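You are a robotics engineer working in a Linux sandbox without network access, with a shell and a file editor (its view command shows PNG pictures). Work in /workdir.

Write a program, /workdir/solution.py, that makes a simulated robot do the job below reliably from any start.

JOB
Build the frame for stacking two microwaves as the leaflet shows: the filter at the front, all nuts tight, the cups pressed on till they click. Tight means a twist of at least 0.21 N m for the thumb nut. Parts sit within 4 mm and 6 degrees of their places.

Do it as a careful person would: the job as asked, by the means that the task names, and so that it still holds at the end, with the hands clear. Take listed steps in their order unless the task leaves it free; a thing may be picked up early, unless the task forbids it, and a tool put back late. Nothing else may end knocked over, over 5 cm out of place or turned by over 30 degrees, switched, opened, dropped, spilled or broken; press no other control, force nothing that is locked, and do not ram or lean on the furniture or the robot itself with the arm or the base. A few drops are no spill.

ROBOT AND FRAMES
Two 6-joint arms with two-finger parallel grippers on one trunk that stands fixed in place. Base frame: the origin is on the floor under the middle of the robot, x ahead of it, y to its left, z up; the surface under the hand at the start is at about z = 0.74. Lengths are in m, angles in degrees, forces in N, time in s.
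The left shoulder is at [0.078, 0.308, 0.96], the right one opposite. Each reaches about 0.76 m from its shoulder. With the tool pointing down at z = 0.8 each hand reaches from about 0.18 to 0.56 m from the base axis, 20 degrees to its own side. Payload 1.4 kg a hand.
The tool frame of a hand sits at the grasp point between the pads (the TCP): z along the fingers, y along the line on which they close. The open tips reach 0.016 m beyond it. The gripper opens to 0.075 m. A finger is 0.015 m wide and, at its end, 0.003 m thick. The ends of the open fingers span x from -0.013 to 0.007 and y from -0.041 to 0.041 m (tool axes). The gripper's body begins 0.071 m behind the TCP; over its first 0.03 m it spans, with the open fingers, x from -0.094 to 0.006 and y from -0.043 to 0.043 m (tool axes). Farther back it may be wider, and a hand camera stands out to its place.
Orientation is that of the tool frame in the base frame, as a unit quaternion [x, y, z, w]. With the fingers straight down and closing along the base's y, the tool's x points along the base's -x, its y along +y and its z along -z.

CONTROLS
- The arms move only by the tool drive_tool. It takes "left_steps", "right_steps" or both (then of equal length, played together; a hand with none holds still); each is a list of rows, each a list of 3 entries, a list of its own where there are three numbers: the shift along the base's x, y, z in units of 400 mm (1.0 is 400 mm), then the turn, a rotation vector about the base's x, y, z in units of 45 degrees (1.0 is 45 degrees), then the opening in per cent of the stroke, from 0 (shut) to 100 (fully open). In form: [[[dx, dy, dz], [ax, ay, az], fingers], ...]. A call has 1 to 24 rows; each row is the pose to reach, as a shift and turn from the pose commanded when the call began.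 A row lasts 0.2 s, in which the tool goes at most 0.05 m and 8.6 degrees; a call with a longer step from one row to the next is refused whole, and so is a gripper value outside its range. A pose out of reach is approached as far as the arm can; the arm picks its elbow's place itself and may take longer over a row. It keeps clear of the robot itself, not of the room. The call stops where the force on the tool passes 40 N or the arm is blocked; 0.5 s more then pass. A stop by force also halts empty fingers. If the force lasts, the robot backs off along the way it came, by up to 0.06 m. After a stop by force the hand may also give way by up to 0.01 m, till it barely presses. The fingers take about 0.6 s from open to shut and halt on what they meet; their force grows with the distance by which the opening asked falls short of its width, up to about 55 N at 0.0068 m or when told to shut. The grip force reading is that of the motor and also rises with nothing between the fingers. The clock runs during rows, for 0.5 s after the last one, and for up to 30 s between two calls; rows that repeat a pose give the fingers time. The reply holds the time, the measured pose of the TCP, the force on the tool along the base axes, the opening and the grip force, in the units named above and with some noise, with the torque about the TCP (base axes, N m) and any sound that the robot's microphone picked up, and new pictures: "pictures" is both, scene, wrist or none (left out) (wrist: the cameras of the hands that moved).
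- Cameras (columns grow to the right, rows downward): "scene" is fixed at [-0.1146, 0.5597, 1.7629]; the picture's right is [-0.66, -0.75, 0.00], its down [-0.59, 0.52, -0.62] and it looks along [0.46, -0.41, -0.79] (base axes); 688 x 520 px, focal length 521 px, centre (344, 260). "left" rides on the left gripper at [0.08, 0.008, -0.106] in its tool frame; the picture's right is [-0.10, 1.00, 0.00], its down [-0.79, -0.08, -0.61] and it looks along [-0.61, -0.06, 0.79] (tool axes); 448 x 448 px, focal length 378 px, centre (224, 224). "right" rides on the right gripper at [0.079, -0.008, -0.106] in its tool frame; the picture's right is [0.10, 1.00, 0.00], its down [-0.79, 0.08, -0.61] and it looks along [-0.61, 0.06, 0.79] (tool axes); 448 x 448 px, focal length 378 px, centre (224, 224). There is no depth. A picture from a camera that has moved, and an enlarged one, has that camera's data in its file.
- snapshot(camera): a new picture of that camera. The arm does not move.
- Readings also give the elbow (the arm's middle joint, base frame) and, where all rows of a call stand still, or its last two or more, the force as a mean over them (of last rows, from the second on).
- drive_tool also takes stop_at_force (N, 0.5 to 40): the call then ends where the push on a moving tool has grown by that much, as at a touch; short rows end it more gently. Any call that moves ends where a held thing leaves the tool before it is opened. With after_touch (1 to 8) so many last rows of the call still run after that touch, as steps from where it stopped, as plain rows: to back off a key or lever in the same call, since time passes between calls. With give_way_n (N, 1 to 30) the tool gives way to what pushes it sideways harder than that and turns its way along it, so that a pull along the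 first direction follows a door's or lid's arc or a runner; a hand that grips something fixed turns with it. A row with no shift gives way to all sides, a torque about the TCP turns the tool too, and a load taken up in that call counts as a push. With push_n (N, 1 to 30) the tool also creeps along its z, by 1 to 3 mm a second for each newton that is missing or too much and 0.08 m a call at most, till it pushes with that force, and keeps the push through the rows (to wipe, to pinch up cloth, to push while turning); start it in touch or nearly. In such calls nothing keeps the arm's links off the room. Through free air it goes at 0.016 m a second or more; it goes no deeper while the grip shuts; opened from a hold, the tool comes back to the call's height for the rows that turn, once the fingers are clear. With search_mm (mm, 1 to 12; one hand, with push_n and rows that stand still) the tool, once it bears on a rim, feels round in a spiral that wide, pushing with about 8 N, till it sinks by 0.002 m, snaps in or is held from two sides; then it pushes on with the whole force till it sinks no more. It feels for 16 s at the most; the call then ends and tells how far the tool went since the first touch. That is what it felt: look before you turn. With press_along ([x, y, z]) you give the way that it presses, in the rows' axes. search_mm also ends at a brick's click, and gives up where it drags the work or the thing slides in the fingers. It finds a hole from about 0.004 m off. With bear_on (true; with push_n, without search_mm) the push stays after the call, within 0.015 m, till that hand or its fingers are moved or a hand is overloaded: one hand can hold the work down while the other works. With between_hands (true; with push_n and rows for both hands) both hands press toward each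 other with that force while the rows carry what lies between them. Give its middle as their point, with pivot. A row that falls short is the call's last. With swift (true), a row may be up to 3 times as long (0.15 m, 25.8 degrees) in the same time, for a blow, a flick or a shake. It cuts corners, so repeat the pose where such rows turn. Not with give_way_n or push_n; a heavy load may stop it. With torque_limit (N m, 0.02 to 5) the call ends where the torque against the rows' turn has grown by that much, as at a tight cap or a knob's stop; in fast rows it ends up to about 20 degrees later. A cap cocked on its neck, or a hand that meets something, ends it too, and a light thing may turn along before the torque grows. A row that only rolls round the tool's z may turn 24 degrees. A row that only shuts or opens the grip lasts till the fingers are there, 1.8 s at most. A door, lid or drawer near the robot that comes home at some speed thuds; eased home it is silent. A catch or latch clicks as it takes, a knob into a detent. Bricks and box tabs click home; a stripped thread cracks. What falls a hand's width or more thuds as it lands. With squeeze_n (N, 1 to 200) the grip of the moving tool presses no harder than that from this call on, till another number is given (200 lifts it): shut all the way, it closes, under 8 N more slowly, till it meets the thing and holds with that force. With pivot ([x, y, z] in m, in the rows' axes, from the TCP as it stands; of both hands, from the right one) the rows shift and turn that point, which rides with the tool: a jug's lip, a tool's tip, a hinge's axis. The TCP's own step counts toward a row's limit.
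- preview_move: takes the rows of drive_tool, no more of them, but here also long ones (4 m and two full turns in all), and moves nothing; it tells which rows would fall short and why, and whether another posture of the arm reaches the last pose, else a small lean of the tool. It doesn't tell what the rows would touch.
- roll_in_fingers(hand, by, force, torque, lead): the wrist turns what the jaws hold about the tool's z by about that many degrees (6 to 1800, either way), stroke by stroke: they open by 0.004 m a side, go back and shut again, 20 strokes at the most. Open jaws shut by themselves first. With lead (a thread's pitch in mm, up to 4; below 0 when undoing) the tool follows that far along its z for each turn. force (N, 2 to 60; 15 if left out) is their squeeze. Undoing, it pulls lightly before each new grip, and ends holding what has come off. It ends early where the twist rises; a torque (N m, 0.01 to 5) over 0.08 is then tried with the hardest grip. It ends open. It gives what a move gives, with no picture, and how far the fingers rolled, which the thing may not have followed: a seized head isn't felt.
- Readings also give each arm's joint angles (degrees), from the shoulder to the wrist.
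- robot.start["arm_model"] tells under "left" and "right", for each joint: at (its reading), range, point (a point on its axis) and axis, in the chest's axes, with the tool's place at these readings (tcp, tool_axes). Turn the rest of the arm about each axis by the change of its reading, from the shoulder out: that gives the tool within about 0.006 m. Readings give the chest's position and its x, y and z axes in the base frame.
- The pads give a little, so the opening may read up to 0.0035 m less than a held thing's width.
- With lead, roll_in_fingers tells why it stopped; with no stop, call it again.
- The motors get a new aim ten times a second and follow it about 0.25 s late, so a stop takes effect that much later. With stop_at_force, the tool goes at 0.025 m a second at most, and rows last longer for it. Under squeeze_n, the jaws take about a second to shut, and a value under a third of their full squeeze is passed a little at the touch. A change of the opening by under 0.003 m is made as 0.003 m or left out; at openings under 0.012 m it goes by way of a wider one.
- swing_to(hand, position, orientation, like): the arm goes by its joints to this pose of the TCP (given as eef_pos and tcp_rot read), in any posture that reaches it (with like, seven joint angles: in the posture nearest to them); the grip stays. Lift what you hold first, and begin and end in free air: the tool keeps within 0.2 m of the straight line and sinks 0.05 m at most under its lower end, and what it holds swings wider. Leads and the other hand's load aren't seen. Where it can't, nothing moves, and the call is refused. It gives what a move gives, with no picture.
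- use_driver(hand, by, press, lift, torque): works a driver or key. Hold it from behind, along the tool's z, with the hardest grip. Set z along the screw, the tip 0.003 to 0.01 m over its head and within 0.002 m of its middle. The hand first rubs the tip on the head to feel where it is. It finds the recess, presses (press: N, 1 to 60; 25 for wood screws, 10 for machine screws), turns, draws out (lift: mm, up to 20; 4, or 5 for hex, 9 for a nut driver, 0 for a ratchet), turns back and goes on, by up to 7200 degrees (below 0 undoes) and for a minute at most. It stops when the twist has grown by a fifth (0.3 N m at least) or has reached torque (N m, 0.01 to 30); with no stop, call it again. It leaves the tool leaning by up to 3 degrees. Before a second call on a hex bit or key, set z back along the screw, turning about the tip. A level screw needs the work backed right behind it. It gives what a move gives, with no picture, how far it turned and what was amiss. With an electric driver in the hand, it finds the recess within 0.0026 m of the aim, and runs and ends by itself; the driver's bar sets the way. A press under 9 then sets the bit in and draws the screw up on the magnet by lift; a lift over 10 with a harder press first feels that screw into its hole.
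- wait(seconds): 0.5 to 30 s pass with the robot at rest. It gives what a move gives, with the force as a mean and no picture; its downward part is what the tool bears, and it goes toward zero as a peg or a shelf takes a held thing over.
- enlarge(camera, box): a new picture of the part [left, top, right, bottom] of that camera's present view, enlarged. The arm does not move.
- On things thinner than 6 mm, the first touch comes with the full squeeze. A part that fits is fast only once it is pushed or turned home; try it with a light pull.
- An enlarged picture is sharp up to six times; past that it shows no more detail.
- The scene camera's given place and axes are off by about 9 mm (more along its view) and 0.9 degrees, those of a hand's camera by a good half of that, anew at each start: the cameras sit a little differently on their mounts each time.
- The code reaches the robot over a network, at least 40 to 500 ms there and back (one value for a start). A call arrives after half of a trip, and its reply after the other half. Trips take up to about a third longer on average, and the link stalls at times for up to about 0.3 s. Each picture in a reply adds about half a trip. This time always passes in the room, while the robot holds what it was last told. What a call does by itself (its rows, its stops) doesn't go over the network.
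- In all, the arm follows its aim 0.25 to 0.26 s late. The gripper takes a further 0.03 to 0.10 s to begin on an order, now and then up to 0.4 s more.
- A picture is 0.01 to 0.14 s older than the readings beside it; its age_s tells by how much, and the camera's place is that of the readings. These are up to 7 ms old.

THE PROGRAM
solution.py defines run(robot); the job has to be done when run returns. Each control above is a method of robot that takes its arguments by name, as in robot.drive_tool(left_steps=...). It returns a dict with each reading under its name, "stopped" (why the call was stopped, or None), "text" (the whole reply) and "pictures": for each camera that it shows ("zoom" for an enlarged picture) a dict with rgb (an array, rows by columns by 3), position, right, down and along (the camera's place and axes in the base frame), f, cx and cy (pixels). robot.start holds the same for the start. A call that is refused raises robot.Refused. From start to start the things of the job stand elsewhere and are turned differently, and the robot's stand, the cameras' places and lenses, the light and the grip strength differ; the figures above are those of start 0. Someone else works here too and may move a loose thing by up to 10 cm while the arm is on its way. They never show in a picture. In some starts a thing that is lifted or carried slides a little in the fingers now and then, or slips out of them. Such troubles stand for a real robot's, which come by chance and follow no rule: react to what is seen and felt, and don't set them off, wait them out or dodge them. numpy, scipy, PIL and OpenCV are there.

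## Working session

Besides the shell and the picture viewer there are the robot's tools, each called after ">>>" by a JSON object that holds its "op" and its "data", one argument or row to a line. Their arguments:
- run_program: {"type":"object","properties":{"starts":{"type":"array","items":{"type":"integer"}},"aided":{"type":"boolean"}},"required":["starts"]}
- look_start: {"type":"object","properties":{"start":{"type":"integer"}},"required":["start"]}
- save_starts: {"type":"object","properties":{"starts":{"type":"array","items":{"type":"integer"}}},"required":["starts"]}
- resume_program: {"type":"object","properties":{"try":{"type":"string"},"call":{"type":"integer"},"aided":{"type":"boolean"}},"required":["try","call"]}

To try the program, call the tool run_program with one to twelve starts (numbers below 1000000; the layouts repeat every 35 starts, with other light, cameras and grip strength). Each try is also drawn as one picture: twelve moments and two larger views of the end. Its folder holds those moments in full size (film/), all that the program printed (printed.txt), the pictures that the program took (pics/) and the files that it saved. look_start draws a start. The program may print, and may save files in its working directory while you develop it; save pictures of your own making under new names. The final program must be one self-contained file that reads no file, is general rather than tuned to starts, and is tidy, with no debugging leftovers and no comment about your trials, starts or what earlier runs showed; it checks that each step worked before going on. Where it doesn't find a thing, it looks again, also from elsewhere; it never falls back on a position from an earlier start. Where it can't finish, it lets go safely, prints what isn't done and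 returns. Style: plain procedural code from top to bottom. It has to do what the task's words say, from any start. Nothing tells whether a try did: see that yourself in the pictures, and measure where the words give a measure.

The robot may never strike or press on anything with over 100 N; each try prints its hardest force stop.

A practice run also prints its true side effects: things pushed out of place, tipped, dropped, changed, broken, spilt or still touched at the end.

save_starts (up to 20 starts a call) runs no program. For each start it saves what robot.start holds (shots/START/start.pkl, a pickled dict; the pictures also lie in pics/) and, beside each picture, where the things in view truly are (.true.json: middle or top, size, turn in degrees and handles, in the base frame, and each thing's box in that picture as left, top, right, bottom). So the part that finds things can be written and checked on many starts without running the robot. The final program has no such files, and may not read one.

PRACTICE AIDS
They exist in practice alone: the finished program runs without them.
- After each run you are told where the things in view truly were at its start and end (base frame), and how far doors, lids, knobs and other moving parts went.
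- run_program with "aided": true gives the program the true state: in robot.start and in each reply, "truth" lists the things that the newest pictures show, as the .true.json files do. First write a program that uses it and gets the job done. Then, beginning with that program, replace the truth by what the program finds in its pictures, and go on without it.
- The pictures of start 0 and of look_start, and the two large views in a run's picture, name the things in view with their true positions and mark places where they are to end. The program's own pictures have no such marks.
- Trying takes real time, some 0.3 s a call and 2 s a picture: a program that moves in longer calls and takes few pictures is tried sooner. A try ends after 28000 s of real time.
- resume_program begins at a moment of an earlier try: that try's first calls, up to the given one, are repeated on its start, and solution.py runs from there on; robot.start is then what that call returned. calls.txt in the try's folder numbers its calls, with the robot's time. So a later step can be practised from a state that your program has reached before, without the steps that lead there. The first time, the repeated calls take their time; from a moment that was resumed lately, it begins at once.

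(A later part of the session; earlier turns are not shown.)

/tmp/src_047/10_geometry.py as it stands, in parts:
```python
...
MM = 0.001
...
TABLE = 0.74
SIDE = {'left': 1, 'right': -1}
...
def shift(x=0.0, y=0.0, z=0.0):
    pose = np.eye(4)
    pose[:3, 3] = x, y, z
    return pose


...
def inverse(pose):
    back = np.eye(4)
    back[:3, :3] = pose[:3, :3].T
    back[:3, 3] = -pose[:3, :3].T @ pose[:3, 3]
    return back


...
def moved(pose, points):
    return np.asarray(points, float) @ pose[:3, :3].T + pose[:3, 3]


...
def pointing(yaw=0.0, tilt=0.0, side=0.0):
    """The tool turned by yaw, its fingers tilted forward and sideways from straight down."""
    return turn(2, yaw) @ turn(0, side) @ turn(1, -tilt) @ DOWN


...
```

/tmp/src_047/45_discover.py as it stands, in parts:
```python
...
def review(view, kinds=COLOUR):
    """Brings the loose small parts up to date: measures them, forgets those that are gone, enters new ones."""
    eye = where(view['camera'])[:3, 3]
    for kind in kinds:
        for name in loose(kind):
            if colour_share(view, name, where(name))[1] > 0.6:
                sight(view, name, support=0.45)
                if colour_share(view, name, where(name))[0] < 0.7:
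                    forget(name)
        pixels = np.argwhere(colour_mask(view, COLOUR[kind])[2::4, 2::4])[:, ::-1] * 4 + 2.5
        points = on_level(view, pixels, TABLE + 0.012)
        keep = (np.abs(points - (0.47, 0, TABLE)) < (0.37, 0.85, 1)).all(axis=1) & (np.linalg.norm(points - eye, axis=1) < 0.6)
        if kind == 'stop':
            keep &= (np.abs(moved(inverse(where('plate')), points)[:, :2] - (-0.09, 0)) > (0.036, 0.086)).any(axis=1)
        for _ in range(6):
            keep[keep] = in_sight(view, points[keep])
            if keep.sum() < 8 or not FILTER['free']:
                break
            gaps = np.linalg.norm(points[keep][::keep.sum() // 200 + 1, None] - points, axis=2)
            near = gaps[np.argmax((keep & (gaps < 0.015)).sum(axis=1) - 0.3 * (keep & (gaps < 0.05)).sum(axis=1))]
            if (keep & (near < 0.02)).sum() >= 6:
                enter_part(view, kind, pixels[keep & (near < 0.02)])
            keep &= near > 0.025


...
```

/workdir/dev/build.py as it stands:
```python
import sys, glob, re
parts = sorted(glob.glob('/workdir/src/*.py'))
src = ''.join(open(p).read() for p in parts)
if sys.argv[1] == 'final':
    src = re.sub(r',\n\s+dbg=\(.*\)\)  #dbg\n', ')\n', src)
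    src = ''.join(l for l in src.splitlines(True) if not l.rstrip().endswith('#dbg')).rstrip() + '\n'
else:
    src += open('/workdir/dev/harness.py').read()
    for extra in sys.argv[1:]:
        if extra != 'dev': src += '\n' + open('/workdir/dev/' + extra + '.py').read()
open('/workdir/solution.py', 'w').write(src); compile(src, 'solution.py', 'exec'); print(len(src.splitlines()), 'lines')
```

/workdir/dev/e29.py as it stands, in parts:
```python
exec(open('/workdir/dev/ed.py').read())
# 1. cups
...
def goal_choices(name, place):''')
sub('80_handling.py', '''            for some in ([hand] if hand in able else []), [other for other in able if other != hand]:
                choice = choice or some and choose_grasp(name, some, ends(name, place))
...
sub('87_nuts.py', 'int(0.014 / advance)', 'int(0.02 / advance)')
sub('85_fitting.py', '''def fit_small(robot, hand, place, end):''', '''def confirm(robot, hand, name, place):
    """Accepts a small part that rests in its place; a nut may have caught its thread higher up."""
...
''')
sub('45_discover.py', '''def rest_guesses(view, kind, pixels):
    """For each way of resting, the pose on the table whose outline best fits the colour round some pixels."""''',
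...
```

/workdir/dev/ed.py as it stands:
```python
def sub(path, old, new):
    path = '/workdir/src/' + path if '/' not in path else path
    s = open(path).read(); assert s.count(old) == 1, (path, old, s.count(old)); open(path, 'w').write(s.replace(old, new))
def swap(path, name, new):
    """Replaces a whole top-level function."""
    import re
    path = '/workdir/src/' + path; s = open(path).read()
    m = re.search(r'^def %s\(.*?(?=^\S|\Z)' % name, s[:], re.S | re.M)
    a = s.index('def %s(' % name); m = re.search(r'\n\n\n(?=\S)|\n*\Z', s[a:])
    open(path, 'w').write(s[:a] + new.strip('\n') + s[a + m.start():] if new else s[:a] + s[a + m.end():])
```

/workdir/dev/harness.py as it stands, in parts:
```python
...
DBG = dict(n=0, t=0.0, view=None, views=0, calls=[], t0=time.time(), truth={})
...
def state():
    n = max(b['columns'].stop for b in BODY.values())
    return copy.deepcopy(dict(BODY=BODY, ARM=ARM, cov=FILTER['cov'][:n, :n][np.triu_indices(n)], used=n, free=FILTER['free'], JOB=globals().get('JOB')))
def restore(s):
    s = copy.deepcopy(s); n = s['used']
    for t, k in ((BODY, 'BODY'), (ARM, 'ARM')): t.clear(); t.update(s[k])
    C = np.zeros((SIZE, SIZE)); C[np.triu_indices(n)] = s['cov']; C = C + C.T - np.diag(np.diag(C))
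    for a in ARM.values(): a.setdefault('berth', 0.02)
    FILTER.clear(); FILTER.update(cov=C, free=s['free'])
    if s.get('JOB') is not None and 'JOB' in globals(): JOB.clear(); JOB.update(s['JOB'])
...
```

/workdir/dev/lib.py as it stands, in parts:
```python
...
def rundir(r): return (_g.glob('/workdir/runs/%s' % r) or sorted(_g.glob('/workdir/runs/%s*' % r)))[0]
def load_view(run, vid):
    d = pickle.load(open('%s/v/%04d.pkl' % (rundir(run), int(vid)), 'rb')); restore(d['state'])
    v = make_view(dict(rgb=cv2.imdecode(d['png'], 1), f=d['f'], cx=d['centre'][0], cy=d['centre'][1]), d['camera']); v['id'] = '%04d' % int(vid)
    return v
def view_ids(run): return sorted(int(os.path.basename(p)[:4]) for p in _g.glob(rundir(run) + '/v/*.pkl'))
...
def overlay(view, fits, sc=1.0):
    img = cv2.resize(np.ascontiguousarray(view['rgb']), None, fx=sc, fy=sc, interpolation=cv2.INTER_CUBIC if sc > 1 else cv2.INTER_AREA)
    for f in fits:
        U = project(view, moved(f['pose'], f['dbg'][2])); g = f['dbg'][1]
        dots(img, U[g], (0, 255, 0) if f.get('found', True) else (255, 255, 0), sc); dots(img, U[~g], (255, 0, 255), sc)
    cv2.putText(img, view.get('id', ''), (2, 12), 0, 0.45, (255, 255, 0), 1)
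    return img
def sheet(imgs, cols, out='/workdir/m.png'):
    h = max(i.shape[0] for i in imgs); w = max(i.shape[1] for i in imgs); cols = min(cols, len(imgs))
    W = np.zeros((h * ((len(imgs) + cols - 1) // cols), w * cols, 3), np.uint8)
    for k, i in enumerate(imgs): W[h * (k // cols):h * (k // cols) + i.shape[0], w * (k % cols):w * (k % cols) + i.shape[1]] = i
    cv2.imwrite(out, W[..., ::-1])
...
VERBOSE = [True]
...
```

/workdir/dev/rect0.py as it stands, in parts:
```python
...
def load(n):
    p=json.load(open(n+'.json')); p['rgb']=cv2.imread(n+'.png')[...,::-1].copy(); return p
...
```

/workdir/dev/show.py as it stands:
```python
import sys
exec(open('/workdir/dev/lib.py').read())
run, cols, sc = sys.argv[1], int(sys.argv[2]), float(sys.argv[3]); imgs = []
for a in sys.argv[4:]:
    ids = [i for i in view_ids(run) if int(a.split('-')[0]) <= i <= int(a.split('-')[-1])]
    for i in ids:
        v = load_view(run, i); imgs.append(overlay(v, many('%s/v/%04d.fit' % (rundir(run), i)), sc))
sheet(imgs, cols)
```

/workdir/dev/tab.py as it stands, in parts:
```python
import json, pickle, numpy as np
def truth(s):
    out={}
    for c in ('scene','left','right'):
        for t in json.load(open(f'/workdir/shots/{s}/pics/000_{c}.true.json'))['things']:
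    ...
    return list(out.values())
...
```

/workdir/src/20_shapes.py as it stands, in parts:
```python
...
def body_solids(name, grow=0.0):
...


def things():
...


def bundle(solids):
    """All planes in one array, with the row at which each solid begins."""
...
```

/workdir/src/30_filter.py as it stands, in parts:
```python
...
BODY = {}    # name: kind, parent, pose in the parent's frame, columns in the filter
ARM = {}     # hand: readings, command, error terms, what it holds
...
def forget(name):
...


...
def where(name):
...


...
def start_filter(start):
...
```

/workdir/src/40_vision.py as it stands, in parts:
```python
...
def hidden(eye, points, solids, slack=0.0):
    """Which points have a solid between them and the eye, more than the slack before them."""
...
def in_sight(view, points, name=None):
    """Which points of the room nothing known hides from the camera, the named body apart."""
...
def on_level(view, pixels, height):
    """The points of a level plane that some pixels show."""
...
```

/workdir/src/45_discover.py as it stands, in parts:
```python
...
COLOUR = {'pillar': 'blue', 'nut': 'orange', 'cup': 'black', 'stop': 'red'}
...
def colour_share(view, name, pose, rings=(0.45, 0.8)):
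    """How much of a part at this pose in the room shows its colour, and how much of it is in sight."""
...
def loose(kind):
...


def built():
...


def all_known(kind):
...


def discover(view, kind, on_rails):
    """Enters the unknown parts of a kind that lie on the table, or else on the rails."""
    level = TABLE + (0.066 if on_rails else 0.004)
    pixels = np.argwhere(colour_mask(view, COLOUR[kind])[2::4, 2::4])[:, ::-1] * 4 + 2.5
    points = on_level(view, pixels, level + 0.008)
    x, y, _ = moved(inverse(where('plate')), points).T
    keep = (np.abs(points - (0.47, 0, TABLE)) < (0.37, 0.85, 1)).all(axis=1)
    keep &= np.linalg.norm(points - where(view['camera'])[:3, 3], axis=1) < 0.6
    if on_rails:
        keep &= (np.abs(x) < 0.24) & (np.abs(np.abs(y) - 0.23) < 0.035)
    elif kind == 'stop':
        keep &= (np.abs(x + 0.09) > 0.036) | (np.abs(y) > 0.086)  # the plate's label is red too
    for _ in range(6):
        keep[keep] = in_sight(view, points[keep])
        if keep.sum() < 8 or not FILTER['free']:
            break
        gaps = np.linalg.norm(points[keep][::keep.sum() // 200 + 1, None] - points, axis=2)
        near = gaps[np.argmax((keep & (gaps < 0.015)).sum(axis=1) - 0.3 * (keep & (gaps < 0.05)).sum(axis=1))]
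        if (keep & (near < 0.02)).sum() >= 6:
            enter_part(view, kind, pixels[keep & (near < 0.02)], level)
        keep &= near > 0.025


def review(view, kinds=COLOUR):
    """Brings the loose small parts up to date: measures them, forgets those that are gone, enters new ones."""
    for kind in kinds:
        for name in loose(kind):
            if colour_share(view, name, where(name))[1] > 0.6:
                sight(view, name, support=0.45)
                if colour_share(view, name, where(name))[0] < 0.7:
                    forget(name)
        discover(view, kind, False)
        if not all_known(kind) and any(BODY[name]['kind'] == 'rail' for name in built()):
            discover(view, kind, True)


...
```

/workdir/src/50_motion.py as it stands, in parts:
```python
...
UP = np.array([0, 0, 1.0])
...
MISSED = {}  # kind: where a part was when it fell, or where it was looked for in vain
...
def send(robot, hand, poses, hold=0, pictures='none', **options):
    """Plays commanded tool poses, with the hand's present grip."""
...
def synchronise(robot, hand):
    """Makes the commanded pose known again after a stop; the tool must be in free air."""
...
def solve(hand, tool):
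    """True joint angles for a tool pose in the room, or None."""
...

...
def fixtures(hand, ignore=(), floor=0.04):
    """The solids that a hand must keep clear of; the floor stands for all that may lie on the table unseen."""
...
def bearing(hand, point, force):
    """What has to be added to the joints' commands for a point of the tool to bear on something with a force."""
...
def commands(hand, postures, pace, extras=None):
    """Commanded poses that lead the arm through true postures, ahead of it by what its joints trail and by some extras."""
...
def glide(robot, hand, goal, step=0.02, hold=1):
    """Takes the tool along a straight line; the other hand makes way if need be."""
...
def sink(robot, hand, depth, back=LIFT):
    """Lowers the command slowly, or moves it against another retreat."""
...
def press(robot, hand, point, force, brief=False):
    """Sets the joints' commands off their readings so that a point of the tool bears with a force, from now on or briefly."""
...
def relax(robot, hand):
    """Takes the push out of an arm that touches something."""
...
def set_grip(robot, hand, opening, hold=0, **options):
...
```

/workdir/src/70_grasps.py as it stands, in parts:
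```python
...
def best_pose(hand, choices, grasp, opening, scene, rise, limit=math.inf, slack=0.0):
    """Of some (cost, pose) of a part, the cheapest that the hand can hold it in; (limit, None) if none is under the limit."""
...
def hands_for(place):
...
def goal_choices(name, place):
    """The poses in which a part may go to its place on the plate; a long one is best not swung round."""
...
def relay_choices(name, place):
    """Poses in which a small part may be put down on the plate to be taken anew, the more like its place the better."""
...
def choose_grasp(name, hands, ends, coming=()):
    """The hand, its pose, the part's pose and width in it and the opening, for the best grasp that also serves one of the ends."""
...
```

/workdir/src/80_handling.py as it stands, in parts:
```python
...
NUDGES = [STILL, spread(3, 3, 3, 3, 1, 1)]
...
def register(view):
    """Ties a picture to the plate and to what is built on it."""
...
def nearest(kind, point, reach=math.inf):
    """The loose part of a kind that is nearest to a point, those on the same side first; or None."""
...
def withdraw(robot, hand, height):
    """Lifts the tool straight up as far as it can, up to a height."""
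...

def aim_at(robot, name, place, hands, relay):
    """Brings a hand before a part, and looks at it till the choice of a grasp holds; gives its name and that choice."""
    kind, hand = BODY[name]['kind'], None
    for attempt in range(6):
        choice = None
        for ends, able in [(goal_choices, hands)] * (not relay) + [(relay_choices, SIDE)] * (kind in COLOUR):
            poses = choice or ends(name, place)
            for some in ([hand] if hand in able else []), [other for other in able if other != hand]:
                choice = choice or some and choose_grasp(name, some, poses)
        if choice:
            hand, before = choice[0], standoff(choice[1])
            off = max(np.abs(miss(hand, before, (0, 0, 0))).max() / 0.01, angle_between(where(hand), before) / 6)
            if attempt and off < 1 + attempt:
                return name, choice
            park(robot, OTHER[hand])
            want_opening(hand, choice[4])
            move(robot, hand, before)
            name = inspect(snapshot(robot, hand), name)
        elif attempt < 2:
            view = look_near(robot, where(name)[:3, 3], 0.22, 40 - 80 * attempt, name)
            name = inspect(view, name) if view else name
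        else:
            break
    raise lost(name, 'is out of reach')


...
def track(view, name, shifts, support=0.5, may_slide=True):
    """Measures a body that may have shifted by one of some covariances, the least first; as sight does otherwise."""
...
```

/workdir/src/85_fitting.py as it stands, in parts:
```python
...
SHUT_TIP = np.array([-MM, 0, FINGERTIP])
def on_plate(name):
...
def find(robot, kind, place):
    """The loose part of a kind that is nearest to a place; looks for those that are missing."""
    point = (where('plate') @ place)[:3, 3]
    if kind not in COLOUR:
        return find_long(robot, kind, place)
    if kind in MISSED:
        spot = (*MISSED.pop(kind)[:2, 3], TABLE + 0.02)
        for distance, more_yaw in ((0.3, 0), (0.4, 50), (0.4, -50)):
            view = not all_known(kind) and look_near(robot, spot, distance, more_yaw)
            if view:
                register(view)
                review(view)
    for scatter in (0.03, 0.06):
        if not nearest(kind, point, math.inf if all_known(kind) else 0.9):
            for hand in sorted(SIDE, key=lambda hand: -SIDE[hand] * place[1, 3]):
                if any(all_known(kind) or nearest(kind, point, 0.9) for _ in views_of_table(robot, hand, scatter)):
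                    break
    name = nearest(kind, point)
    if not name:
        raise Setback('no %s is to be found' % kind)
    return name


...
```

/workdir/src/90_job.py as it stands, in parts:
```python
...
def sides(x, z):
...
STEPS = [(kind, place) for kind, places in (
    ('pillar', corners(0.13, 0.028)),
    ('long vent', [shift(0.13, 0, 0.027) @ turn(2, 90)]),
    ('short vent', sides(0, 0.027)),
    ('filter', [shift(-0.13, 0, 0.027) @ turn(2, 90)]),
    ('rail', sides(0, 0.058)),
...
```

```bash
cd /workdir; cat > dev/e30.py <<'EOF'
exec(open('/workdir/dev/ed.py').read())
sub('80_handling.py', '''        choice = None
        for ends, able in [(goal_choices, hands)] * (not relay) + [(relay_choices, SIDE)] * (kind in COLOUR):
            poses = choice or ends(name, place)
            for some in ([hand] if hand in able else []), [other for other in able if other != hand]:
                choice = choice or some and choose_grasp(name, some, poses)
''', '''        choice = not relay and preferred_grasp(name, hand, hands, goal_choices(name, place))
        if not choice and kind in COLOUR:
            choice = preferred_grasp(name, hand, SIDE, relay_choices(name, place))
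''')
sub('80_handling.py', '''def aim_at(''', '''def preferred_grasp(name, hand, hands, ends):
    """The best grasp by one hand if that is among the hands and has any, else by the others."""
    choice = hand in hands and choose_grasp(name, [hand], ends)
    return choice or choose_grasp(name, [other for other in hands if other != hand], ends)


def aim_at(''')
EOF
python3 dev/e30.py
cat > dev/t52.py <<'EOF'
import sys, time
exec(open('/workdir/dev/lib.py').read())
v = load_view('050_start45', 1049)
review(v, ['stop']); name = loose('stop')[0]; place = sides(0.21675, 0.0785)[1]
for k in range(4):
    t0 = time.time(); ch = relay_choices(name, place); t1 = time.time()
    print((on_plate(name)[:3] * (1, 1, 1, 1000)).round(2).tolist(), sum(c < 8 for c, p in ch), len(ch), t1 - t0)
    if choose_grasp(name, ['right'], goal_choices(name, place)): break
    hand, tool, inside, w, o = choose_grasp(name, SIDE, ch); print(time.time() - t1)
    c, end = best_pose(hand, relay_choices(name, place), inverse(inside), w + 0.006, bundle(fixtures(hand, [name], 0.0)), 0.035, slack=1.0)
    BODY[name]['pose'] = end
EOF
python3 dev/t52.py
cat > dev/t53.py <<'EOF'
import sys, time
exec(open('/workdir/dev/lib.py').read())
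seen = set()
for f in sorted(_g.glob('/workdir/runs/0[345]*/ck/*%s.pkl' % sys.argv[1]), reverse=True):
    run = f.split('/')[3]; lay = int(run.split('start')[1]) % 35; tag = f.split('_', 3)[-1]
    if (lay, tag) in seen: continue
    seen.add((lay, tag))
    try: restore(pickle.load(open(f, 'rb'))['state'])
    except Exception as e: print(run, e); continue
    n = int(os.path.basename(f).split('_')[-2 - sys.argv[1].count('_')]); kind, place = STEPS[n - 1]
    name = nearest(kind, (where('plate') @ place)[:3, 3])
    print(run, n, name, name and (where(name)[:3, 3] / MM).round(), end=' ')
    if name: choose_grasp(name, hands_for(place), goal_choices(name, place))
EOF
python3 dev/t53.py long_vent 2>&1 | cut -c1-200
```

```text
  see 1049 stop 1 True sup 0.94 n 127 sur 0.6 (1.59 0.47 -2.13 | 0.11 1.11 -0.91) new ['0.93', '0.85', '0.82', '0.67'] share 1.00 seen 0.77 beside 0.00
  see 1049 stop 3 True sup 0.64 n 75 sur 1.4 (4.15 0.90 -1.91 | -0.69 -0.27 -8.62) new ['0.75', '0.68', '0.64', '0.63'] share 0.86 seen 1.00 beside 0.05
[[0.02, 0.49, -0.87, 30.79], [-0.01, -0.87, -0.49, -79.14], [-1.0, 0.02, -0.01, 9.19]] 20 72 0.1561272144317627
grasp stop 1 2 inf None
grasp stop 1 72 12.4 ('right', 'steep 23', 35, 'lean 0', array([-12.,  -0.,  20.]), array([27., 47., 93., 18., 89., -5.]))
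9.401560544967651
[[0.0, -0.0, -1.0, 0.0], [0.0, -1.0, -0.0, 80.0], [-1.0, 0.0, 0.0, 10.0]] 20 72 0.15462899208068848
grasp stop 1 2 inf None
grasp stop 1 72 6.1 ('left', 'steep 52', 35, 'lean 0', array([-8.,  0., 29.]), array([ 41.,  36., 130., -28., 123.,  31.]))
3.822462320327759
[[0.5, -0.87, -0.0, 0.0], [0.87, 0.5, -0.0, 80.0], [-0.0, 0.0, 1.0, 27.5]] 22 72 0.14632296562194824
grasp stop 1 2 2.9 ('right', 'steep 45', 35, 'lean 0', array([ 9.,  0., 15.]), array([ 40.,  48.,  93.,  -4.,  74., -16.]))
050_start53 5 long vent 1 [626.  -7. 770.] grasp long vent 1 22 8.1 ('right', 'steep 36', 3, 'lean 21', array([-7.,  0., 23.]), array([ 18.,  73.,  47.,  30.,  68., 110.]))
050_start51 5 long vent 1 [613. -14. 773.] grasp long vent 1 22 7.6 ('right', 'steep 36', 3, 'lean 21', array([ 7.,  0., 18.]), array([ 26.,  67.,  50.,  34.,  68., -70.]))
050_start50 5 long vent 1 [665. -96. 776.] grasp long vent 1 22 8.8 ('right', 'steep 38', 3, 'lean 24', array([-7.,  0., 23.]), array([  9.,  73.,  47.,  30.,  67., 106.]))
050_start49 5 long vent 1 [639. 144. 770.] grasp long vent 1 22 7.5 ('left', 'steep 26', 3, 'lean 21', array([-4.,  0., 18.]), array([ 8., 68., 50., 40., 76., 94.]))
050_start48 5 long vent 1 [657.  23. 770.] grasp long vent 1 22 12.6 ('left', 'steep 45', 3, 'lean 27', array([ 9.,  0., 23.]), array([ 21.,  71.,  47.,  24.,  64., -68.]))
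050_start47 5 long vent 1 [720.  67. 770.] grasp long vent 1 22 16.0 ('left', 'steep 44', 3, 'lean 42', array([-4.,  0., 23.]), array([14., 74., 48., 15., 83., 99.]))
050_start46 5 long vent 1 [636. -23. 772.] grasp long vent 1 22 9.7 ('right', 'steep 38', 3, 'lean 24', array([-7., -0., 18.]), array([ 16.,  73.,  49.,  28.,  67., 107.]))
050_start45 5 long vent 1 [675.   1. 770.] grasp long vent 1 22 15.3 ('left', 'steep 50', 3, 'lean 36', array([ 9.,  0., 23.]), array([ 24.,  72.,  48.,  14.,  69., -68.]))
050_start44 5 long vent 1 [669. -48. 773.] grasp long vent 1 22 12.0 ('right', 'steep 45', 3, 'lean 27', array([ 9.,  0., 23.]), array([ 18.,  68.,  50.,  28.,  59., -78.]))
050_start43 5 long vent 1 [713.  64. 770.] grasp long vent 1 22 16.2 ('left', 'steep 47', 3, 'lean 42', array([-5.,  0., 23.]), array([ 14.,  77.,  47.,  12.,  77., 101.]))
050_start42 5 long vent 1 [642.  79. 769.] grasp long vent 1 22 8.2 ('left', 'steep 30', 3, 'lean 21', array([-5.,  0., 23.]), array([12., 71., 47., 38., 71., 99.]))
050_start41 5 long vent 1 [625.   3. 772.] grasp long vent 1 22 7.6 ('left', 'steep 41', 3, 'lean 18', array([ 9.,  0., 18.]), array([ 24.,  66.,  51.,  32.,  61., -66.]))
048_start40 5 long vent 1 [691.  35. 770.] grasp long vent 1 22 13.3 ('left', 'steep 43', 3, 'lean 33', array([-7.,  0., 23.]), array([ 15.,  78.,  43.,  20.,  71., 107.]))
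048_start39 5 long vent 1 [661. -73. 772.] grasp long vent 1 22 10.7 ('right', 'steep 41', 3, 'lean 30', array([-7.,  0., 23.]), array([10., 74., 47., 27., 63., 96.]))
048_start38 5 long vent 1 [680. 137. 771.] grasp long vent 1 22 11.3 ('left', 'steep 31', 3, 'lean 30', array([-2.,  0., 18.]), array([10., 70., 51., 30., 88., 99.]))
048_start37 5 long vent 1 [678.  -1. 772.] grasp long vent 1 22 16.2 ('left', 'steep 48', 3, 'lean 33', array([ 9.,  0., 23.]), array([ 25.,  73.,  46.,  15.,  75., -60.]))
048_start35 5 long vent 1 [694.  -9. 771.] grasp long vent 1 22 18.4 ('left', 'steep 49', 3, 'lean 45', array([-5.,  0., 23.]), array([ 21.,  78.,  46.,   8.,  80., 103.]))
046_start36 5 long vent 1 [663. -38. 772.] grasp long vent 1 22 12.4 ('right', 'steep 39', 3, 'lean 27', array([-7.,  0., 23.]), array([ 14.,  75.,  46.,  26.,  68., 106.]))
038_start7 5 None None 038_start5 5 None None 038_start16 5 None None 034_start0 5 None None 
```

```bash
cd /workdir; grep -n "see 10[4-9].* stop" runs/050_start45/log.txt | cut -c1-200 | head -20; cat > dev/t54.py <<'EOF'
import sys, time
exec(open('/workdir/dev/lib.py').read())
v = load_view(sys.argv[1], sys.argv[2])
for n in sys.argv[4:]: forget(n.replace('_', ' '))
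review(v, [sys.argv[3]])
for n in things():
    if BODY[n]['kind'] == sys.argv[3]: print(n, BODY[n]['parent'], (on_plate(n)[:3, 3] / MM).round(), on_plate(n)[2, :3].round(2))
sheet([overlay(v, v.get('fits', []), 1.5)], 1)
EOF
python3 dev/t54.py 050_start45 1049 stop
```

```text
1515:[1047 2367s]   see 1047 right stop 1 OK  sup 0.97 n 91 sur 1.0 (-3.81 0.53 2.68 | -1.40 0.37 0.58) new ['0.95', '0.81', '0.79', '0.73'] share 1.00 seen 0.77 beside 0.00
1516:[1047 2367s]   see 1047 right stop 3 BAD sup 0.46 n 131 sur 1.8 (1.28 -0.79 6.77 | 0.57 -6.44 6.78) new ['0.67', '0.67', '0.60', '0.53'] share 0.97 seen 0.53 beside 0.00
1525:[1049 2375s]   see 1049 right stop 1 OK  sup 0.95 n 113 sur 0.6 (2.04 -0.04 -1.41 | 1.01 -1.67 -0.64) new ['0.90', '0.85', '0.84', '0.71'] share 1.00 seen 0.77 beside 0.00
1526:[1049 2375s]   see 1049 right stop 3 BAD sup 0.34 n 83 sur 0.9 (-0.65 0.95 1.64 | 3.15 5.22 2.30) new ['0.71', '0.64', '0.62', '0.57'] share 0.89 seen 1.00 beside 0.03
1537:[1055 2389s]   see 1055 right stop 1 OK  sup 0.91 n 107 sur 1.0 (-0.83 0.27 0.07 | -0.35 -0.94 -0.16) rank 0
1547:[1063 2401s]   see 1063 right stop 1 OK  sup 0.97 n 113 sur 1.4 (-0.71 0.43 0.86 | -4.56 10.24 0.68) new ['0.88', '0.85', '0.80', '0.70'] share 1.00 seen 0.77 beside 0.00
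1548:[1063 2401s]   see 1063 right stop 3 BAD sup 0.72 n 65 sur 1.0 (-3.42 -0.36 -3.06 | -1.40 -0.24 -2.88) new ['0.65', '0.63', '0.55', '0.53'] share 0.79 seen 0.67 beside 0.02
1555:[1065 2408s]   see 1065 right stop 1 OK  sup 0.97 n 109 sur 0.7 (-2.72 0.47 1.82 | -0.36 0.56 2.10) new ['0.94', '0.83', '0.83', '0.71'] share 1.00 seen 0.78 beside 0.00
1556:[1065 2408s]   see 1065 right stop 3 BAD sup 0.47 n 80 sur 2.1 (-4.05 0.38 -3.17 | -0.10 14.51 -2.96) new ['0.63', '0.63', '0.59', '0.58'] share 0.73 seen 0.86 beside 0.04
1568:[1072 2424s]   see 1072 right stop 1 OK  sup 0.88 n 105 sur 0.7 (-0.26 0.54 0.65 | 0.24 -0.78 0.76) rank 0
1579:[1080 2436s]   see 1080 right stop 1 OK  sup 0.92 n 119 sur 0.9 (1.01 0.64 -1.84 | 0.76 2.58 5.83) new ['0.88', '0.85', '0.83', '0.72'] share 1.00 seen 0.78 beside 0.00
1580:[1080 2436s]   see 1080 right stop 3 BAD sup 0.67 n 75 sur 1.4 (2.43 0.62 -3.10 | 1.58 -8.85 2.70) new ['0.75', '0.71', '0.70', '0.57'] share 0.80 seen 0.69 beside 0.03
1588:[1082 2444s]   see 1082 right stop 1 OK  sup 0.97 n 91 sur 1.2 (-4.65 0.14 2.37 | 0.19 4.62 -0.84) new ['0.96', '0.83', '0.83', '0.70'] share 1.00 seen 0.78 beside 0.00
1589:[1082 2444s]   see 1082 right stop 3 BAD sup 0.92 n 49 sur 1.4 (0.88 1.06 6.16 | 3.90 2.76 1.30) new ['0.78', '0.68', '0.64', '0.61'] share 1.00 seen 0.39 beside 0.00
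1601:[1090 2463s]   see 1090 right stop 1 OK  sup 0.93 n 101 sur 0.7 (-0.47 0.61 0.25 | 0.46 -0.64 0.40) rank 0
1610:[1098 2475s]   see 1098 right stop 1 OK  sup 0.95 n 117 sur 0.7 (-2.77 0.91 -0.33 | -2.15 -1.56 -0.58) new ['0.89', '0.84', '0.84', '0.68'] share 1.00 seen 0.77 beside 0.00
1611:[1098 2475s]   see 1098 right stop 3 BAD sup 0.86 n 107 sur 2.0 (2.47 1.91 6.15 | 11.62 -1.21 1.20) new ['0.77', '0.69', '0.63', '0.61'] share 1.00 seen 0.47 beside 0.00
  see 1049 stop 1 True sup 0.94 n 127 sur 0.6 (1.59 0.47 -2.13 | 0.11 1.11 -0.91) new ['0.93', '0.85', '0.82', '0.67'] share 1.00 seen 0.77 beside 0.00
  see 1049 stop 3 True sup 0.64 n 75 sur 1.4 (4.15 0.90 -1.91 | -0.69 -0.27 -8.62) new ['0.75', '0.68', '0.64', '0.63'] share 0.86 seen 1.00 beside 0.05
stop 2 plate [217. 230.  79.] [0. 0. 1.]
stop 1 None [ 31. -79.   9.] [-1.    0.02 -0.01]
stop 3 None [ 18. -86.  27.] [-0.18  0.05  0.98]
```

View /workdir/m.png

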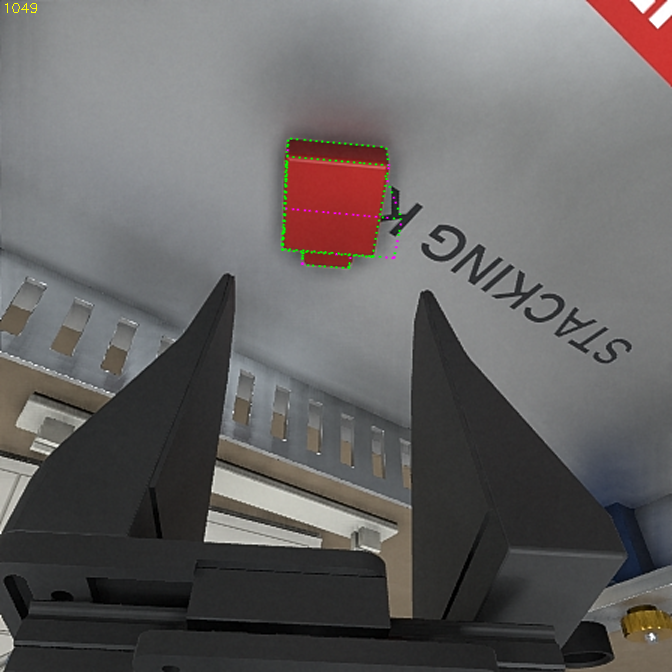

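```bash
cd /workdir; grep -n -A16 "^def hidden\|^def in_sight" src/40_vision.py
```

```text
25:def hidden(eye, points, solids, slack=0.0):
26-    """Which points have a solid between them and the eye, more than the slack before them."""
27-    planes, starts = bundle(solids)
28-    near = planes[:, :3] @ eye + planes[:, 3]
29-    far = points @ planes[:, :3].T + planes[:, 3]
30-    cut = near / (near - far + 1e-12)
31-    enter = np.maximum.reduceat(np.where(near > 0, np.where(far > 0, 2, cut), -1), starts, axis=1)
32-    leave = np.minimum.reduceat(np.where((near <= 0) & (far > 0), cut, 1), starts, axis=1)
33-    before = 1 - slack / np.linalg.norm(points - eye, axis=1, keepdims=True)
34-    return np.any((enter > 0) & (enter < np.minimum(leave, before)), axis=1)
35-
36-
37:def in_sight(view, points, name=None):
38-    """Which points of the room nothing known hides from the camera, the named body apart."""
39-    eye = where(view['camera'])[:3, 3]
40-    columns = BODY[view['camera']]['columns']
41-    grow = MM + math.sqrt(FILTER['cov'][columns, columns][0, 0])
42-    robot = ROBOT_SOLIDS + arm_solids('left', grow) + arm_solids('right', grow)
43-    seen = ~hidden(eye, points, robot)
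44-    others = [planes for other in things() if other != name for planes in body_solids(other)]
45-    return seen & ~hidden(eye, points, others, 4 * MM) if others else seen
46-
47-
48-def squashing(name):
49-    """How the fingers deform a body: a held cup goes oval."""
50-    body = BODY[name]
51-    if body['kind'] != 'cup' or body['parent'] not in SIDE:
52-        return np.eye(4)
53-    narrow = min(1.0, ARM[body['parent']]['opening'] / 0.039)
```

```bash
cd /workdir; cat > dev/e31.py <<'EOF'
exec(open('/workdir/dev/ed.py').read())
sub('45_discover.py', '''    level = TABLE + (0.066 if on_rails else 0.004)
''', '''    eye, level = where(view['camera'])[:3, 3], TABLE + (0.066 if on_rails else 0.004)
''')
sub('45_discover.py', '''    keep = (np.abs(points - (0.47, 0, TABLE)) < (0.37, 0.85, 1)).all(axis=1)
    keep &= np.linalg.norm(points - where(view['camera'])[:3, 3], axis=1) < 0.6
''', '''    keep = (np.abs(points - (0.47, 0, TABLE)) < (0.37, 0.85, 1)).all(axis=1) & (np.linalg.norm(points - eye, axis=1) < 0.6)
''')
sub('45_discover.py', '''        keep[keep] = in_sight(view, points[keep])
''', '''        keep[keep] = in_sight(view, points[keep])
        for name in things():
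            if BODY[name]['kind'] == kind:
                keep[keep] = ~hidden(eye, on_level(view, pixels[keep], TABLE), body_solids(name, MM))
''')
EOF
python3 dev/e31.py; python3 dev/t54.py 050_start45 1049 stop; grep -n "SETBACK\|see 07[34].* nut\|SEATED" runs/050_start49/log.txt | awk -F'[[ ]' '$2>715' | cut -c1-190 | head -30
```

```text
  see 1049 stop 1 True sup 0.94 n 127 sur 0.6 (1.59 0.47 -2.13 | 0.11 1.11 -0.91) new ['0.93', '0.85', '0.82', '0.67'] share 1.00 seen 0.77 beside 0.00
stop 2 plate [217. 230.  79.] [0. 0. 1.]
stop 1 None [ 31. -79.   9.] [-1.    0.02 -0.01]
1043:[730 1779s]   see 0730 right nut 1 OK  sup 0.88 n 74 sur 1.7 (0.44 -1.36 3.02 | 1.92 -0.03 0.50) 
1044:[730 1779s]   see 0730 right nut 1 OK  sup 0.95 n 75 sur 0.7 (0.05 0.06 0.45 | 0.50 -0.16 0.27) rank 0
1045:[730 1779s] SEATED? nut 1 True [[-1.6, 0.6, 5.6]] 3.3377699751449375
1050:[732 1785s]   see 0732 right nut 1 BAD sup 0.73 n 70 sur 3.6 (-0.42 -0.51 -4.35 | 0.22 -0.31 -0.05) 
1051:[732 1785s]   see 0732 right nut 1 OK  sup 0.84 n 70 sur 2.0 (-1.22 -0.64 -1.79 | -5.34 1.00 -1.45) rank 1
1052:[732 1785s] SEATED?? nut 1 True [[-0.8, -1.2, 3.8]] 2.5488416110763783
1053:[732 1785s] SETBACK a nut does not sit in its place
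1059:[734 1789s]   see 0734 right nut 1 OK  sup 0.90 n 87 sur 4.0 (0.91 0.47 -1.80 | 1.33 -0.77 0.25) rank 0
1064:[739 1801s] SETBACK a nut slipped out of the fingers
1073:[742 1806s]   see 0742 right nut 3 BAD sup 0.70 n 23 sur 0.9 (0.17 -0.22 0.11 | -0.00 -0.03 0.01) 
1084:[744 1810s]   see 0744 right nut 3 OK  sup 0.91 n 22 sur 0.4 (-0.04 0.00 -0.05 | -0.02 0.00 0.01) 
1095:[746 1814s]   see 0746 right nut 3 OK  sup 0.76 n 21 sur 0.8 (0.20 -0.25 0.07 | -0.01 0.01 -0.01) 
1133:[813 1956s] SETBACK no nut is to be found
1170:[879 2092s] SETBACK no nut is to be found
1207:[947 2231s] SETBACK no nut is to be found
1253:[1013 2368s] SETBACK no nut is to be found
1284:[1081 2506s] SETBACK no nut is to be found
1325:[1147 2641s] SETBACK no nut is to be found
1357:[1215 2785s] SETBACK no nut is to be found
1394:[1279 2915s] SETBACK no nut is to be found
1438:[1347 3060s] SETBACK no nut is to be found
```

```bash
cd /workdir; for i in 742 744 746; do python3 dev/t54.py 050_start49 $i nut; done; cat > dev/t55.py <<'EOF'
import sys, time
exec(open('/workdir/dev/lib.py').read())
# hide each built small part in turn, and see whether it is discovered on the rail; also count phantoms
VERBOSE[0] = False
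run = sys.argv[1]; ids = view_ids(run); ok = n = ph = 0
for i in ids[int(len(ids) * 0.6)::int(sys.argv[2])]:
    v = load_view(run, i)
    if sum(BODY[b]['kind'] == 'rail' for b in built()) < 2: continue
    s0 = state()
    for kind in ('nut', 'cup', 'stop'):
        restore(s0); before = set(BODY); discover(v, kind, True)
        for b in set(BODY) - before: print(run, i, 'PHANTOM', b, (on_plate(b)[:3, 3] / MM).round())
    restore(s0)
    for b in built():
        restore(s0); kind = BODY[b]['kind']
        if kind in ('nut', 'cup', 'stop') and colour_share(v, b, where(b))[1] > 0.9 and np.linalg.norm((where(b) - where(v['camera']))[:3, 3]) < 0.45:
            P = where(b); forget(b); before = set(BODY); discover(v, kind, True)
            new = [x for x in set(BODY) - before]
            print(run, i, b, [(((where(x) - P)[:3, 3] / MM).round().tolist(), round(where(x)[2, 2], 2)) for x in new])
EOF
python3 dev/t55.py 050_start53 3 | head -50
```

```text
nut 3 plate [130. 230.  71.] [ 0.01 -0.    1.  ]
nut 4 plate [-130.  230.   71.] [0. 0. 1.]
nut 2 plate [ 130. -230.   71.] [-0. -0.  1.]
nut 3 plate [130. 230.  71.] [ 0.01 -0.    1.  ]
nut 4 plate [-130.  230.   71.] [0. 0. 1.]
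nut 2 plate [ 130. -230.   71.] [-0. -0.  1.]
nut 3 plate [130. 230.  71.] [ 0.01 -0.    1.  ]
nut 4 plate [-130.  230.   71.] [0. 0. 1.]
nut 2 plate [ 130. -230.   71.] [-0. -0.  1.]
050_start53 508 nut 4 [([0.0, -0.0, -2.0], np.float64(1.0))]
050_start53 564 nut 3 [([-0.0, 1.0, -0.0], np.float64(1.0))]
050_start53 602 nut 3 [([0.0, -0.0, -1.0], np.float64(1.0))]
050_start53 631 nut 2 [([-0.0, 1.0, -0.0], np.float64(1.0))]
050_start53 672 nut 2 [([1.0, -2.0, -1.0], np.float64(1.0))]
050_start53 699 nut 1 [([-0.0, 3.0, -0.0], np.float64(1.0))]
050_start53 741 nut 1 [([0.0, 0.0, -2.0], np.float64(1.0))]
050_start53 799 cup 3 [([0.0, 0.0, 1.0], np.float64(1.0))]
050_start53 867 cup 2 [([1.0, -1.0, 1.0], np.float64(1.0))]
```

```bash
cd /workdir; python3 dev/show.py 050_start49 3 1 742 744 746 2>&1 | tail -3; (for r in 050_start41 050_start42 050_start44 050_start48; do python3 dev/t55.py $r 2 > /tmp/t55_$r.txt & done; wait; cat /tmp/t55_*.txt | grep -c "\[(" ; cat /tmp/t55_*.txt | grep  "PHANTOM\|\[\]")
```

```text
82
050_start41 796 cup 3 []
050_start44 509 nut 3 []
```

View /workdir/m.png

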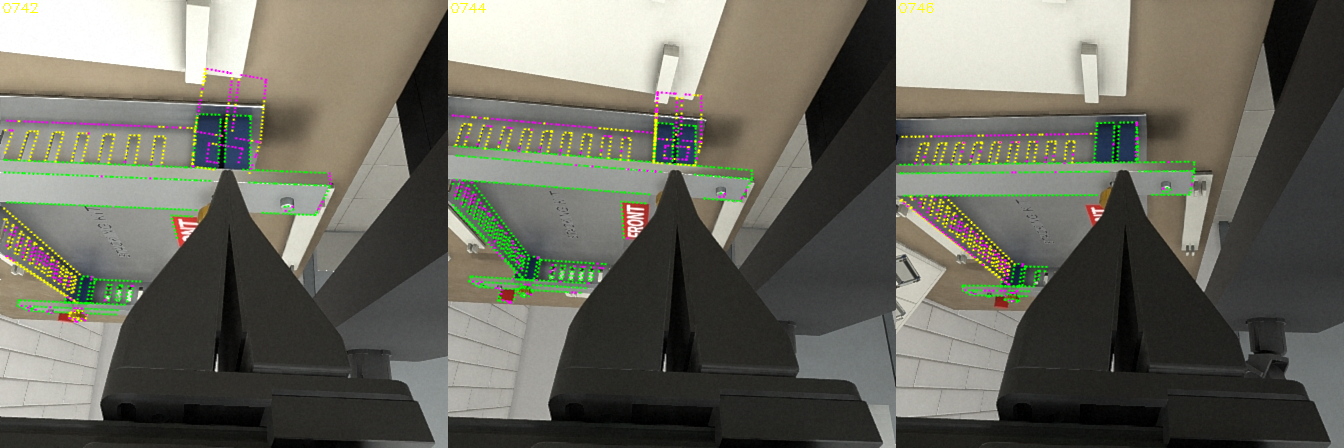

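```bash
cd /workdir; cat > dev/e32.py <<'EOF'
exec(open('/workdir/dev/ed.py').read())
sub('45_discover.py', '''def discover(view, kind, on_rails):''', '''def over_rails(points):
    """Which points lie over the built-in rails."""
    x, y, _ = np.abs(moved(inverse(where('plate')), points)).T
    return (x < 0.24) & (np.abs(y - 0.23) < 0.035) & any(BODY[name]['kind'] == 'rail' for name in built())


def discover(view, kind, on_rails):''')
sub('45_discover.py', '''    x, y, _ = moved(inverse(where('plate')), points).T
    keep =''', '''    keep =''')
sub('45_discover.py', '''        keep &= (np.abs(x) < 0.24) & (np.abs(np.abs(y) - 0.23) < 0.035)
    elif kind == 'stop':
        keep &= (np.abs(x + 0.09) > 0.036) | (np.abs(y) > 0.086)  # the plate's label is red too
''', '''        keep &= over_rails(points)
    elif kind == 'stop':  # the plate's label is red too
        keep &= (np.abs(moved(inverse(where('plate')), points)[:, :2] - (-0.09, 0)) > (0.036, 0.086)).any(axis=1)
''')
sub('45_discover.py', '''        if not all_known(kind) and any(BODY[name]['kind'] == 'rail' for name in built()):
''', '''        if not all_known(kind):
''')
sub('85_fitting.py', '''        spot = (*MISSED.pop(kind)[:2, 3], TABLE + 0.02)
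''', '''        spot = MISSED.pop(kind)[:3, 3].copy()
        spot[2] = TABLE + (0.075 if over_rails(spot) else 0.02)
''')
EOF
python3 dev/e32.py; python3 dev/t55.py 050_start53 6 | head; grep -n "see .*filter" runs/050_start51/log.txt | head -12 | cut -c1-170
```

```text
050_start53 508 nut 4 [([0.0, -0.0, -2.0], np.float64(1.0))]
050_start53 602 nut 3 [([0.0, -0.0, -1.0], np.float64(1.0))]
050_start53 631 nut 2 [([-0.0, 1.0, -0.0], np.float64(1.0))]
050_start53 741 nut 1 [([0.0, 0.0, -2.0], np.float64(1.0))]
050_start53 799 cup 3 [([0.0, 1.0, 1.0], np.float64(1.0))]
383:[307 671s]   see 0307 left  filter 1 OK  sup 0.90 n 163 sur 3.1 (-12.73 -7.29 -2.36 | -0.01 0.22 -2.29) rank 1
388:[309 682s]   see 0309 left  filter 1 OK  sup 0.81 n 104 sur 1.0 (0.01 0.15 -0.37 | -0.42 0.06 0.06) rank 0
397:[316 696s]   see 0316 left  filter 1 OK  sup 0.75 n 88 sur 0.0 (2.64 -1.14 9.42 | -0.40 1.90 0.64) rank 0
401:[318 702s]   see 0318 left  filter 1 OK  sup 0.78 n 90 sur 0.0 (1.54 0.72 -4.28 | -1.10 -0.85 -0.31) rank 0
409:[320 706s]   see 0320 right filter 1 OK  sup 0.75 n 157 sur 2.1 (-12.39 -0.53 2.73 | -0.32 -0.77 0.06) rank 2
415:[322 710s]   see 0322 left  filter 1 OK  sup 0.52 n 80 sur 0.0 (0.69 -2.20 -8.44 | -0.85 -3.22 0.67) rank 1
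423:[323 712s]   see 0323 right filter 1 OK  sup 0.80 n 154 sur 4.0 (23.05 -0.07 -24.65 | -0.15 -9.33 -0.10) rank 2
445:[337 737s]   see 0337 right filter 1 OK  sup 0.90 n 137 sur 3.0 (2.27 0.93 -26.04 | -0.40 -10.81 -0.54) rank 2
461:[347 753s]   see 0347 right filter 1 OK  sup 0.84 n 147 sur 3.3 (3.01 0.64 3.21 | -0.56 -0.00 -0.54) rank 1
477:[357 768s]   see 0357 right filter 1 OK  sup 0.84 n 149 sur 2.4 (0.08 -0.45 -1.58 | -0.19 -0.55 0.08) rank 0
493:[367 782s]   see 0367 right filter 1 OK  sup 0.80 n 151 sur 1.6 (1.66 -0.29 -1.45 | -0.17 -1.22 0.03) rank 1
509:[377 797s]   see 0377 right filter 1 OK  sup 0.78 n 149 sur 1.6 (2.45 0.46 -0.75 | 0.01 -0.44 -0.25) rank 1
```

```bash
cd /workdir; cat > dev/t56.py <<'EOF'
import sys
exec(open('/workdir/dev/lib.py').read())
run = sys.argv[1]
for i in sys.argv[2:]:
    v = load_view(run, i); d = pickle.load(open('%s/v/%04d.pkl' % (rundir(run), int(i)), 'rb')); tr = d.get('truth') or []
    tr = tr['things'] if isinstance(tr, dict) else tr
    T = [t for t in tr if t['name'] == 'air filter'][0]
    VERBOSE[0] = False; register(v); VERBOSE[0] = True
    print(i, 'before', (moved(inverse(where('filter 1')), T['centre']) / MM).round())
    print(track(v, 'filter 1', NUDGES))
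    print(i, 'after', (moved(inverse(where('filter 1')), T['centre']) / MM).round())
EOF
python3 dev/t56.py 050_start51 307 309 320 323 337
```

```text
307 before [ 37. -11.   0.]
  see 0307 filter 1 True sup 0.89 n 172 sur 3.1 (0.79 -6.09 -2.66 | 3.66 -1.43 -3.02) rank 1
SLIDE 0.04
  see 0307 filter 1 True sup 0.97 n 202 sur 3.7 (-3.59 -8.70 -3.90 | -0.03 0.31 -2.25) rank 0
True
307 after [-0. -3.  4.]
309 before [49. -2.  3.]
  see 0309 filter 1 True sup 0.82 n 104 sur 0.9 (0.02 0.07 -0.21 | -0.38 0.06 0.06) rank 0
True
309 after [49. -2.  3.]
320 before [47. -1.  4.]
  see 0320 filter 1 True sup 0.75 n 158 sur 3.0 (-12.32 -1.56 0.99 | -0.04 -0.79 0.07) rank 1
SLIDE 0.06
  see 0320 filter 1 True sup 0.97 n 115 sur 1.8 (1.58 -1.30 2.08 | -0.33 -0.44 -0.14) rank 0
True
320 after [-2.  0.  2.]
323 before [ 65.  -1. -19.]
  see 0323 filter 1 True sup 0.52 n 170 sur 4.5 (1.03 8.92 -12.04 | -5.48 -2.60 -2.24) rank 1
SLIDE 0.052000000000000005
  see 0323 filter 1 False sup 1.00 n 124 sur 6.0 (12.36 -0.36 -18.19 | -0.21 -9.06 -0.25) 
False
323 after [ 12.  -1. -19.]
337 before [ 47.  -2. -21.]
  see 0337 filter 1 False sup 0.19 n 153 sur 0.8 (-0.16 0.12 -0.54 | 0.11 -0.04 0.02) rank 0
False
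337 after [ 47.  -2. -21.]
```

```bash
cd /workdir; cat > dev/presstest.py <<'EOF'
def run(robot):
    start_filter(robot.start)
    hand = 'left'
    set_grip(robot, hand, 0, 1, squeeze_n=30)
    tool = shift(0.56, 0.13, 0.743) @ pointing(-15, 38) @ shift(*-SHUT_TIP)
    synchronise(robot, hand)
    send(robot, hand, commands(hand, [solve(hand, shift(z=0.12) @ tool)], 1.0), 1)
    glide(robot, hand, shift(z=0.03) @ tool)
    for _ in range(8):
        sink(robot, hand, 0.006); print('z', moved(where(hand), SHUT_TIP), ARM[hand]['force'])
    for force in (5, 10, 18, 21, 24, 27, 30, 33):
        t = DBG['t']; reply = press(robot, hand, SHUT_TIP, -force * UP, force > 10)
        print(force, reply['stopped'], round(DBG['t'] - t, 1), moved(where(hand), SHUT_TIP), ARM[hand]['force'], bearing(hand, SHUT_TIP, -force * UP).round(1))
        if reply['stopped']: break
    relax(robot, hand); withdraw(robot, hand, 0.05)
EOF
python3 dev/build.py dev presstest && python3 dev/smoke.py | grep -v "in top"
```

```text
2784 lines
unused: ['json', 'truths']
start ok [0.24   0.4927 0.975 ] [0.2403, 0.4937, 0.9767]
```

>>> {"op": "run_program", "data": {
  "starts": [43]
}}

```text
start 43: the program ran to its end; ended at 47 s after 22 calls; force stops 0; side effects: none; picture: runs/051_start43/film.png
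truly, at the start (base frame, m): stacking plate middle [0.477, 0.05, 0.781], turned -89.0 degrees; air filter middle [0.272, -0.027, 0.772], turned -87.0 degrees; short vent panel middle [0.525, 0.439, 0.772], turned 0.0 degrees; top rail middle [0.534, 0.364, 0.768], turned -90.0 degrees; rear stop middle [0.709, 0.533, 0.764], turned -145.0 degrees; corner pillar middle [0.315, 0.603, 0.773], turned 104.0 degrees; corner pillar middle [0.324, 0.459, 0.765], turned -28.0 degrees; long vent panel middle [0.713, 0.064, 0.772], turned -89.0 degrees; short vent panel middle [0.609, -0.339, 0.772], turned -1.0 degrees; top rail middle [0.618, -0.264, 0.768], turned -91.0 degrees; rear stop middle [0.521, -0.534, 0.764], turned 1.0 degrees; corner pillar middle [0.685, -0.465, 0.765], turned 71.0 degrees; corner pillar middle [0.353, -0.548, 0.765], turned -164.0 degrees; thumb nut middle [0.364, 0.67, 0.755], turned -6.0 degrees; foot cup middle [0.506, 0.621, 0.757], turned -102.0 degrees; thumb nut middle [0.43, 0.64, 0.756], turned -134.0 degrees
truly, at the end (base frame, m): stacking plate middle [0.477, 0.05, 0.781], turned -89.0 degrees; air filter middle [0.272, -0.027, 0.772], turned -87.0 degrees; short vent panel middle [0.525, 0.439, 0.772], turned 0.0 degrees; top rail middle [0.534, 0.364, 0.768], turned -90.0 degrees; rear stop middle [0.709, 0.533, 0.764], turned -145.0 degrees; corner pillar middle [0.315, 0.603, 0.773], turned 104.0 degrees; corner pillar middle [0.324, 0.459, 0.765], turned -28.0 degrees; long vent panel middle [0.713, 0.064, 0.772], turned -89.0 degrees; short vent panel middle [0.609, -0.339, 0.772], turned -1.0 degrees; top rail middle [0.618, -0.264, 0.768], turned -91.0 degrees; rear stop middle [0.521, -0.534, 0.764], turned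 1.0 degrees; corner pillar middle [0.685, -0.465, 0.765], turned 71.0 degrees; corner pillar middle [0.353, -0.548, 0.765], turned -164.0 degrees; thumb nut middle [0.364, 0.67, 0.755], turned -6.0 degrees; foot cup middle [0.506, 0.621, 0.757], turned -102.0 degrees; thumb nut middle [0.43, 0.64, 0.756], turned -134.0 degrees
z [0.5591 0.1304 0.7677] [0.4 0.1 0.7]
z [0.5588 0.1304 0.7613] [ 0.  -0.3  1.6]
z [0.5586 0.1305 0.7533] [-0.4  0.8  0.6]
z [0.5591 0.1309 0.75  ] [-1.8  0.1  2.6]
z [0.559  0.1305 0.7496] [-2.4  0.7  5.7]
z [0.5592 0.1306 0.7492] [-6.5  2.4  9.7]
z [0.5592 0.1306 0.7488] [-8.   3.5 13.4]
z [0.559  0.1306 0.7483] [-8.3  3.1 15. ]
5 None 1.4 [0.5582 0.1306 0.7493] [ 2.2 -1.   6. ] [ 0.   1.8  1.1  3.5 -0.1 -0. ]
10 None 1.6 [0.5568 0.1304 0.7476] [-0.5 -0.1  8.5] [ 0.   3.6  2.2  6.9 -0.3 -0. ]
18 None 2.6 [0.5564 0.1311 0.7476] [-0.7 -0.2  6.7] [ 0.   6.5  4.  12.4 -0.5 -0. ]
21 None 2.6 [0.5562 0.1309 0.7475] [-1.  -0.3  7.7] [ 0.   7.6  4.7 14.5 -0.6 -0. ]
24 None 3.0 [0.5566 0.1296 0.7475] [ 0.7  0.6 10.8] [ 0.   8.7  5.4 16.6 -0.7 -0. ]
27 None 3.2 [0.5566 0.1306 0.7475] [-1.  -1.1  8.8] [ 0.1  9.7  6.  18.6 -0.7 -0. ]
30 None 3.6 [0.5562 0.1301 0.7476] [0.3 0.1 8.2] [ 0.1 10.8  6.7 20.8 -0.7 -0. ]
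33 stopped in row 11 (left hand): the arm was blocked (hand on something outside); the commanded pose is now the measured one 2.7 [0.5661 0.1267 0.7531] [-3.1  0.9  2.5] [ 0.1 12.2  7.7 25.4 -0.8 -0.1]
```

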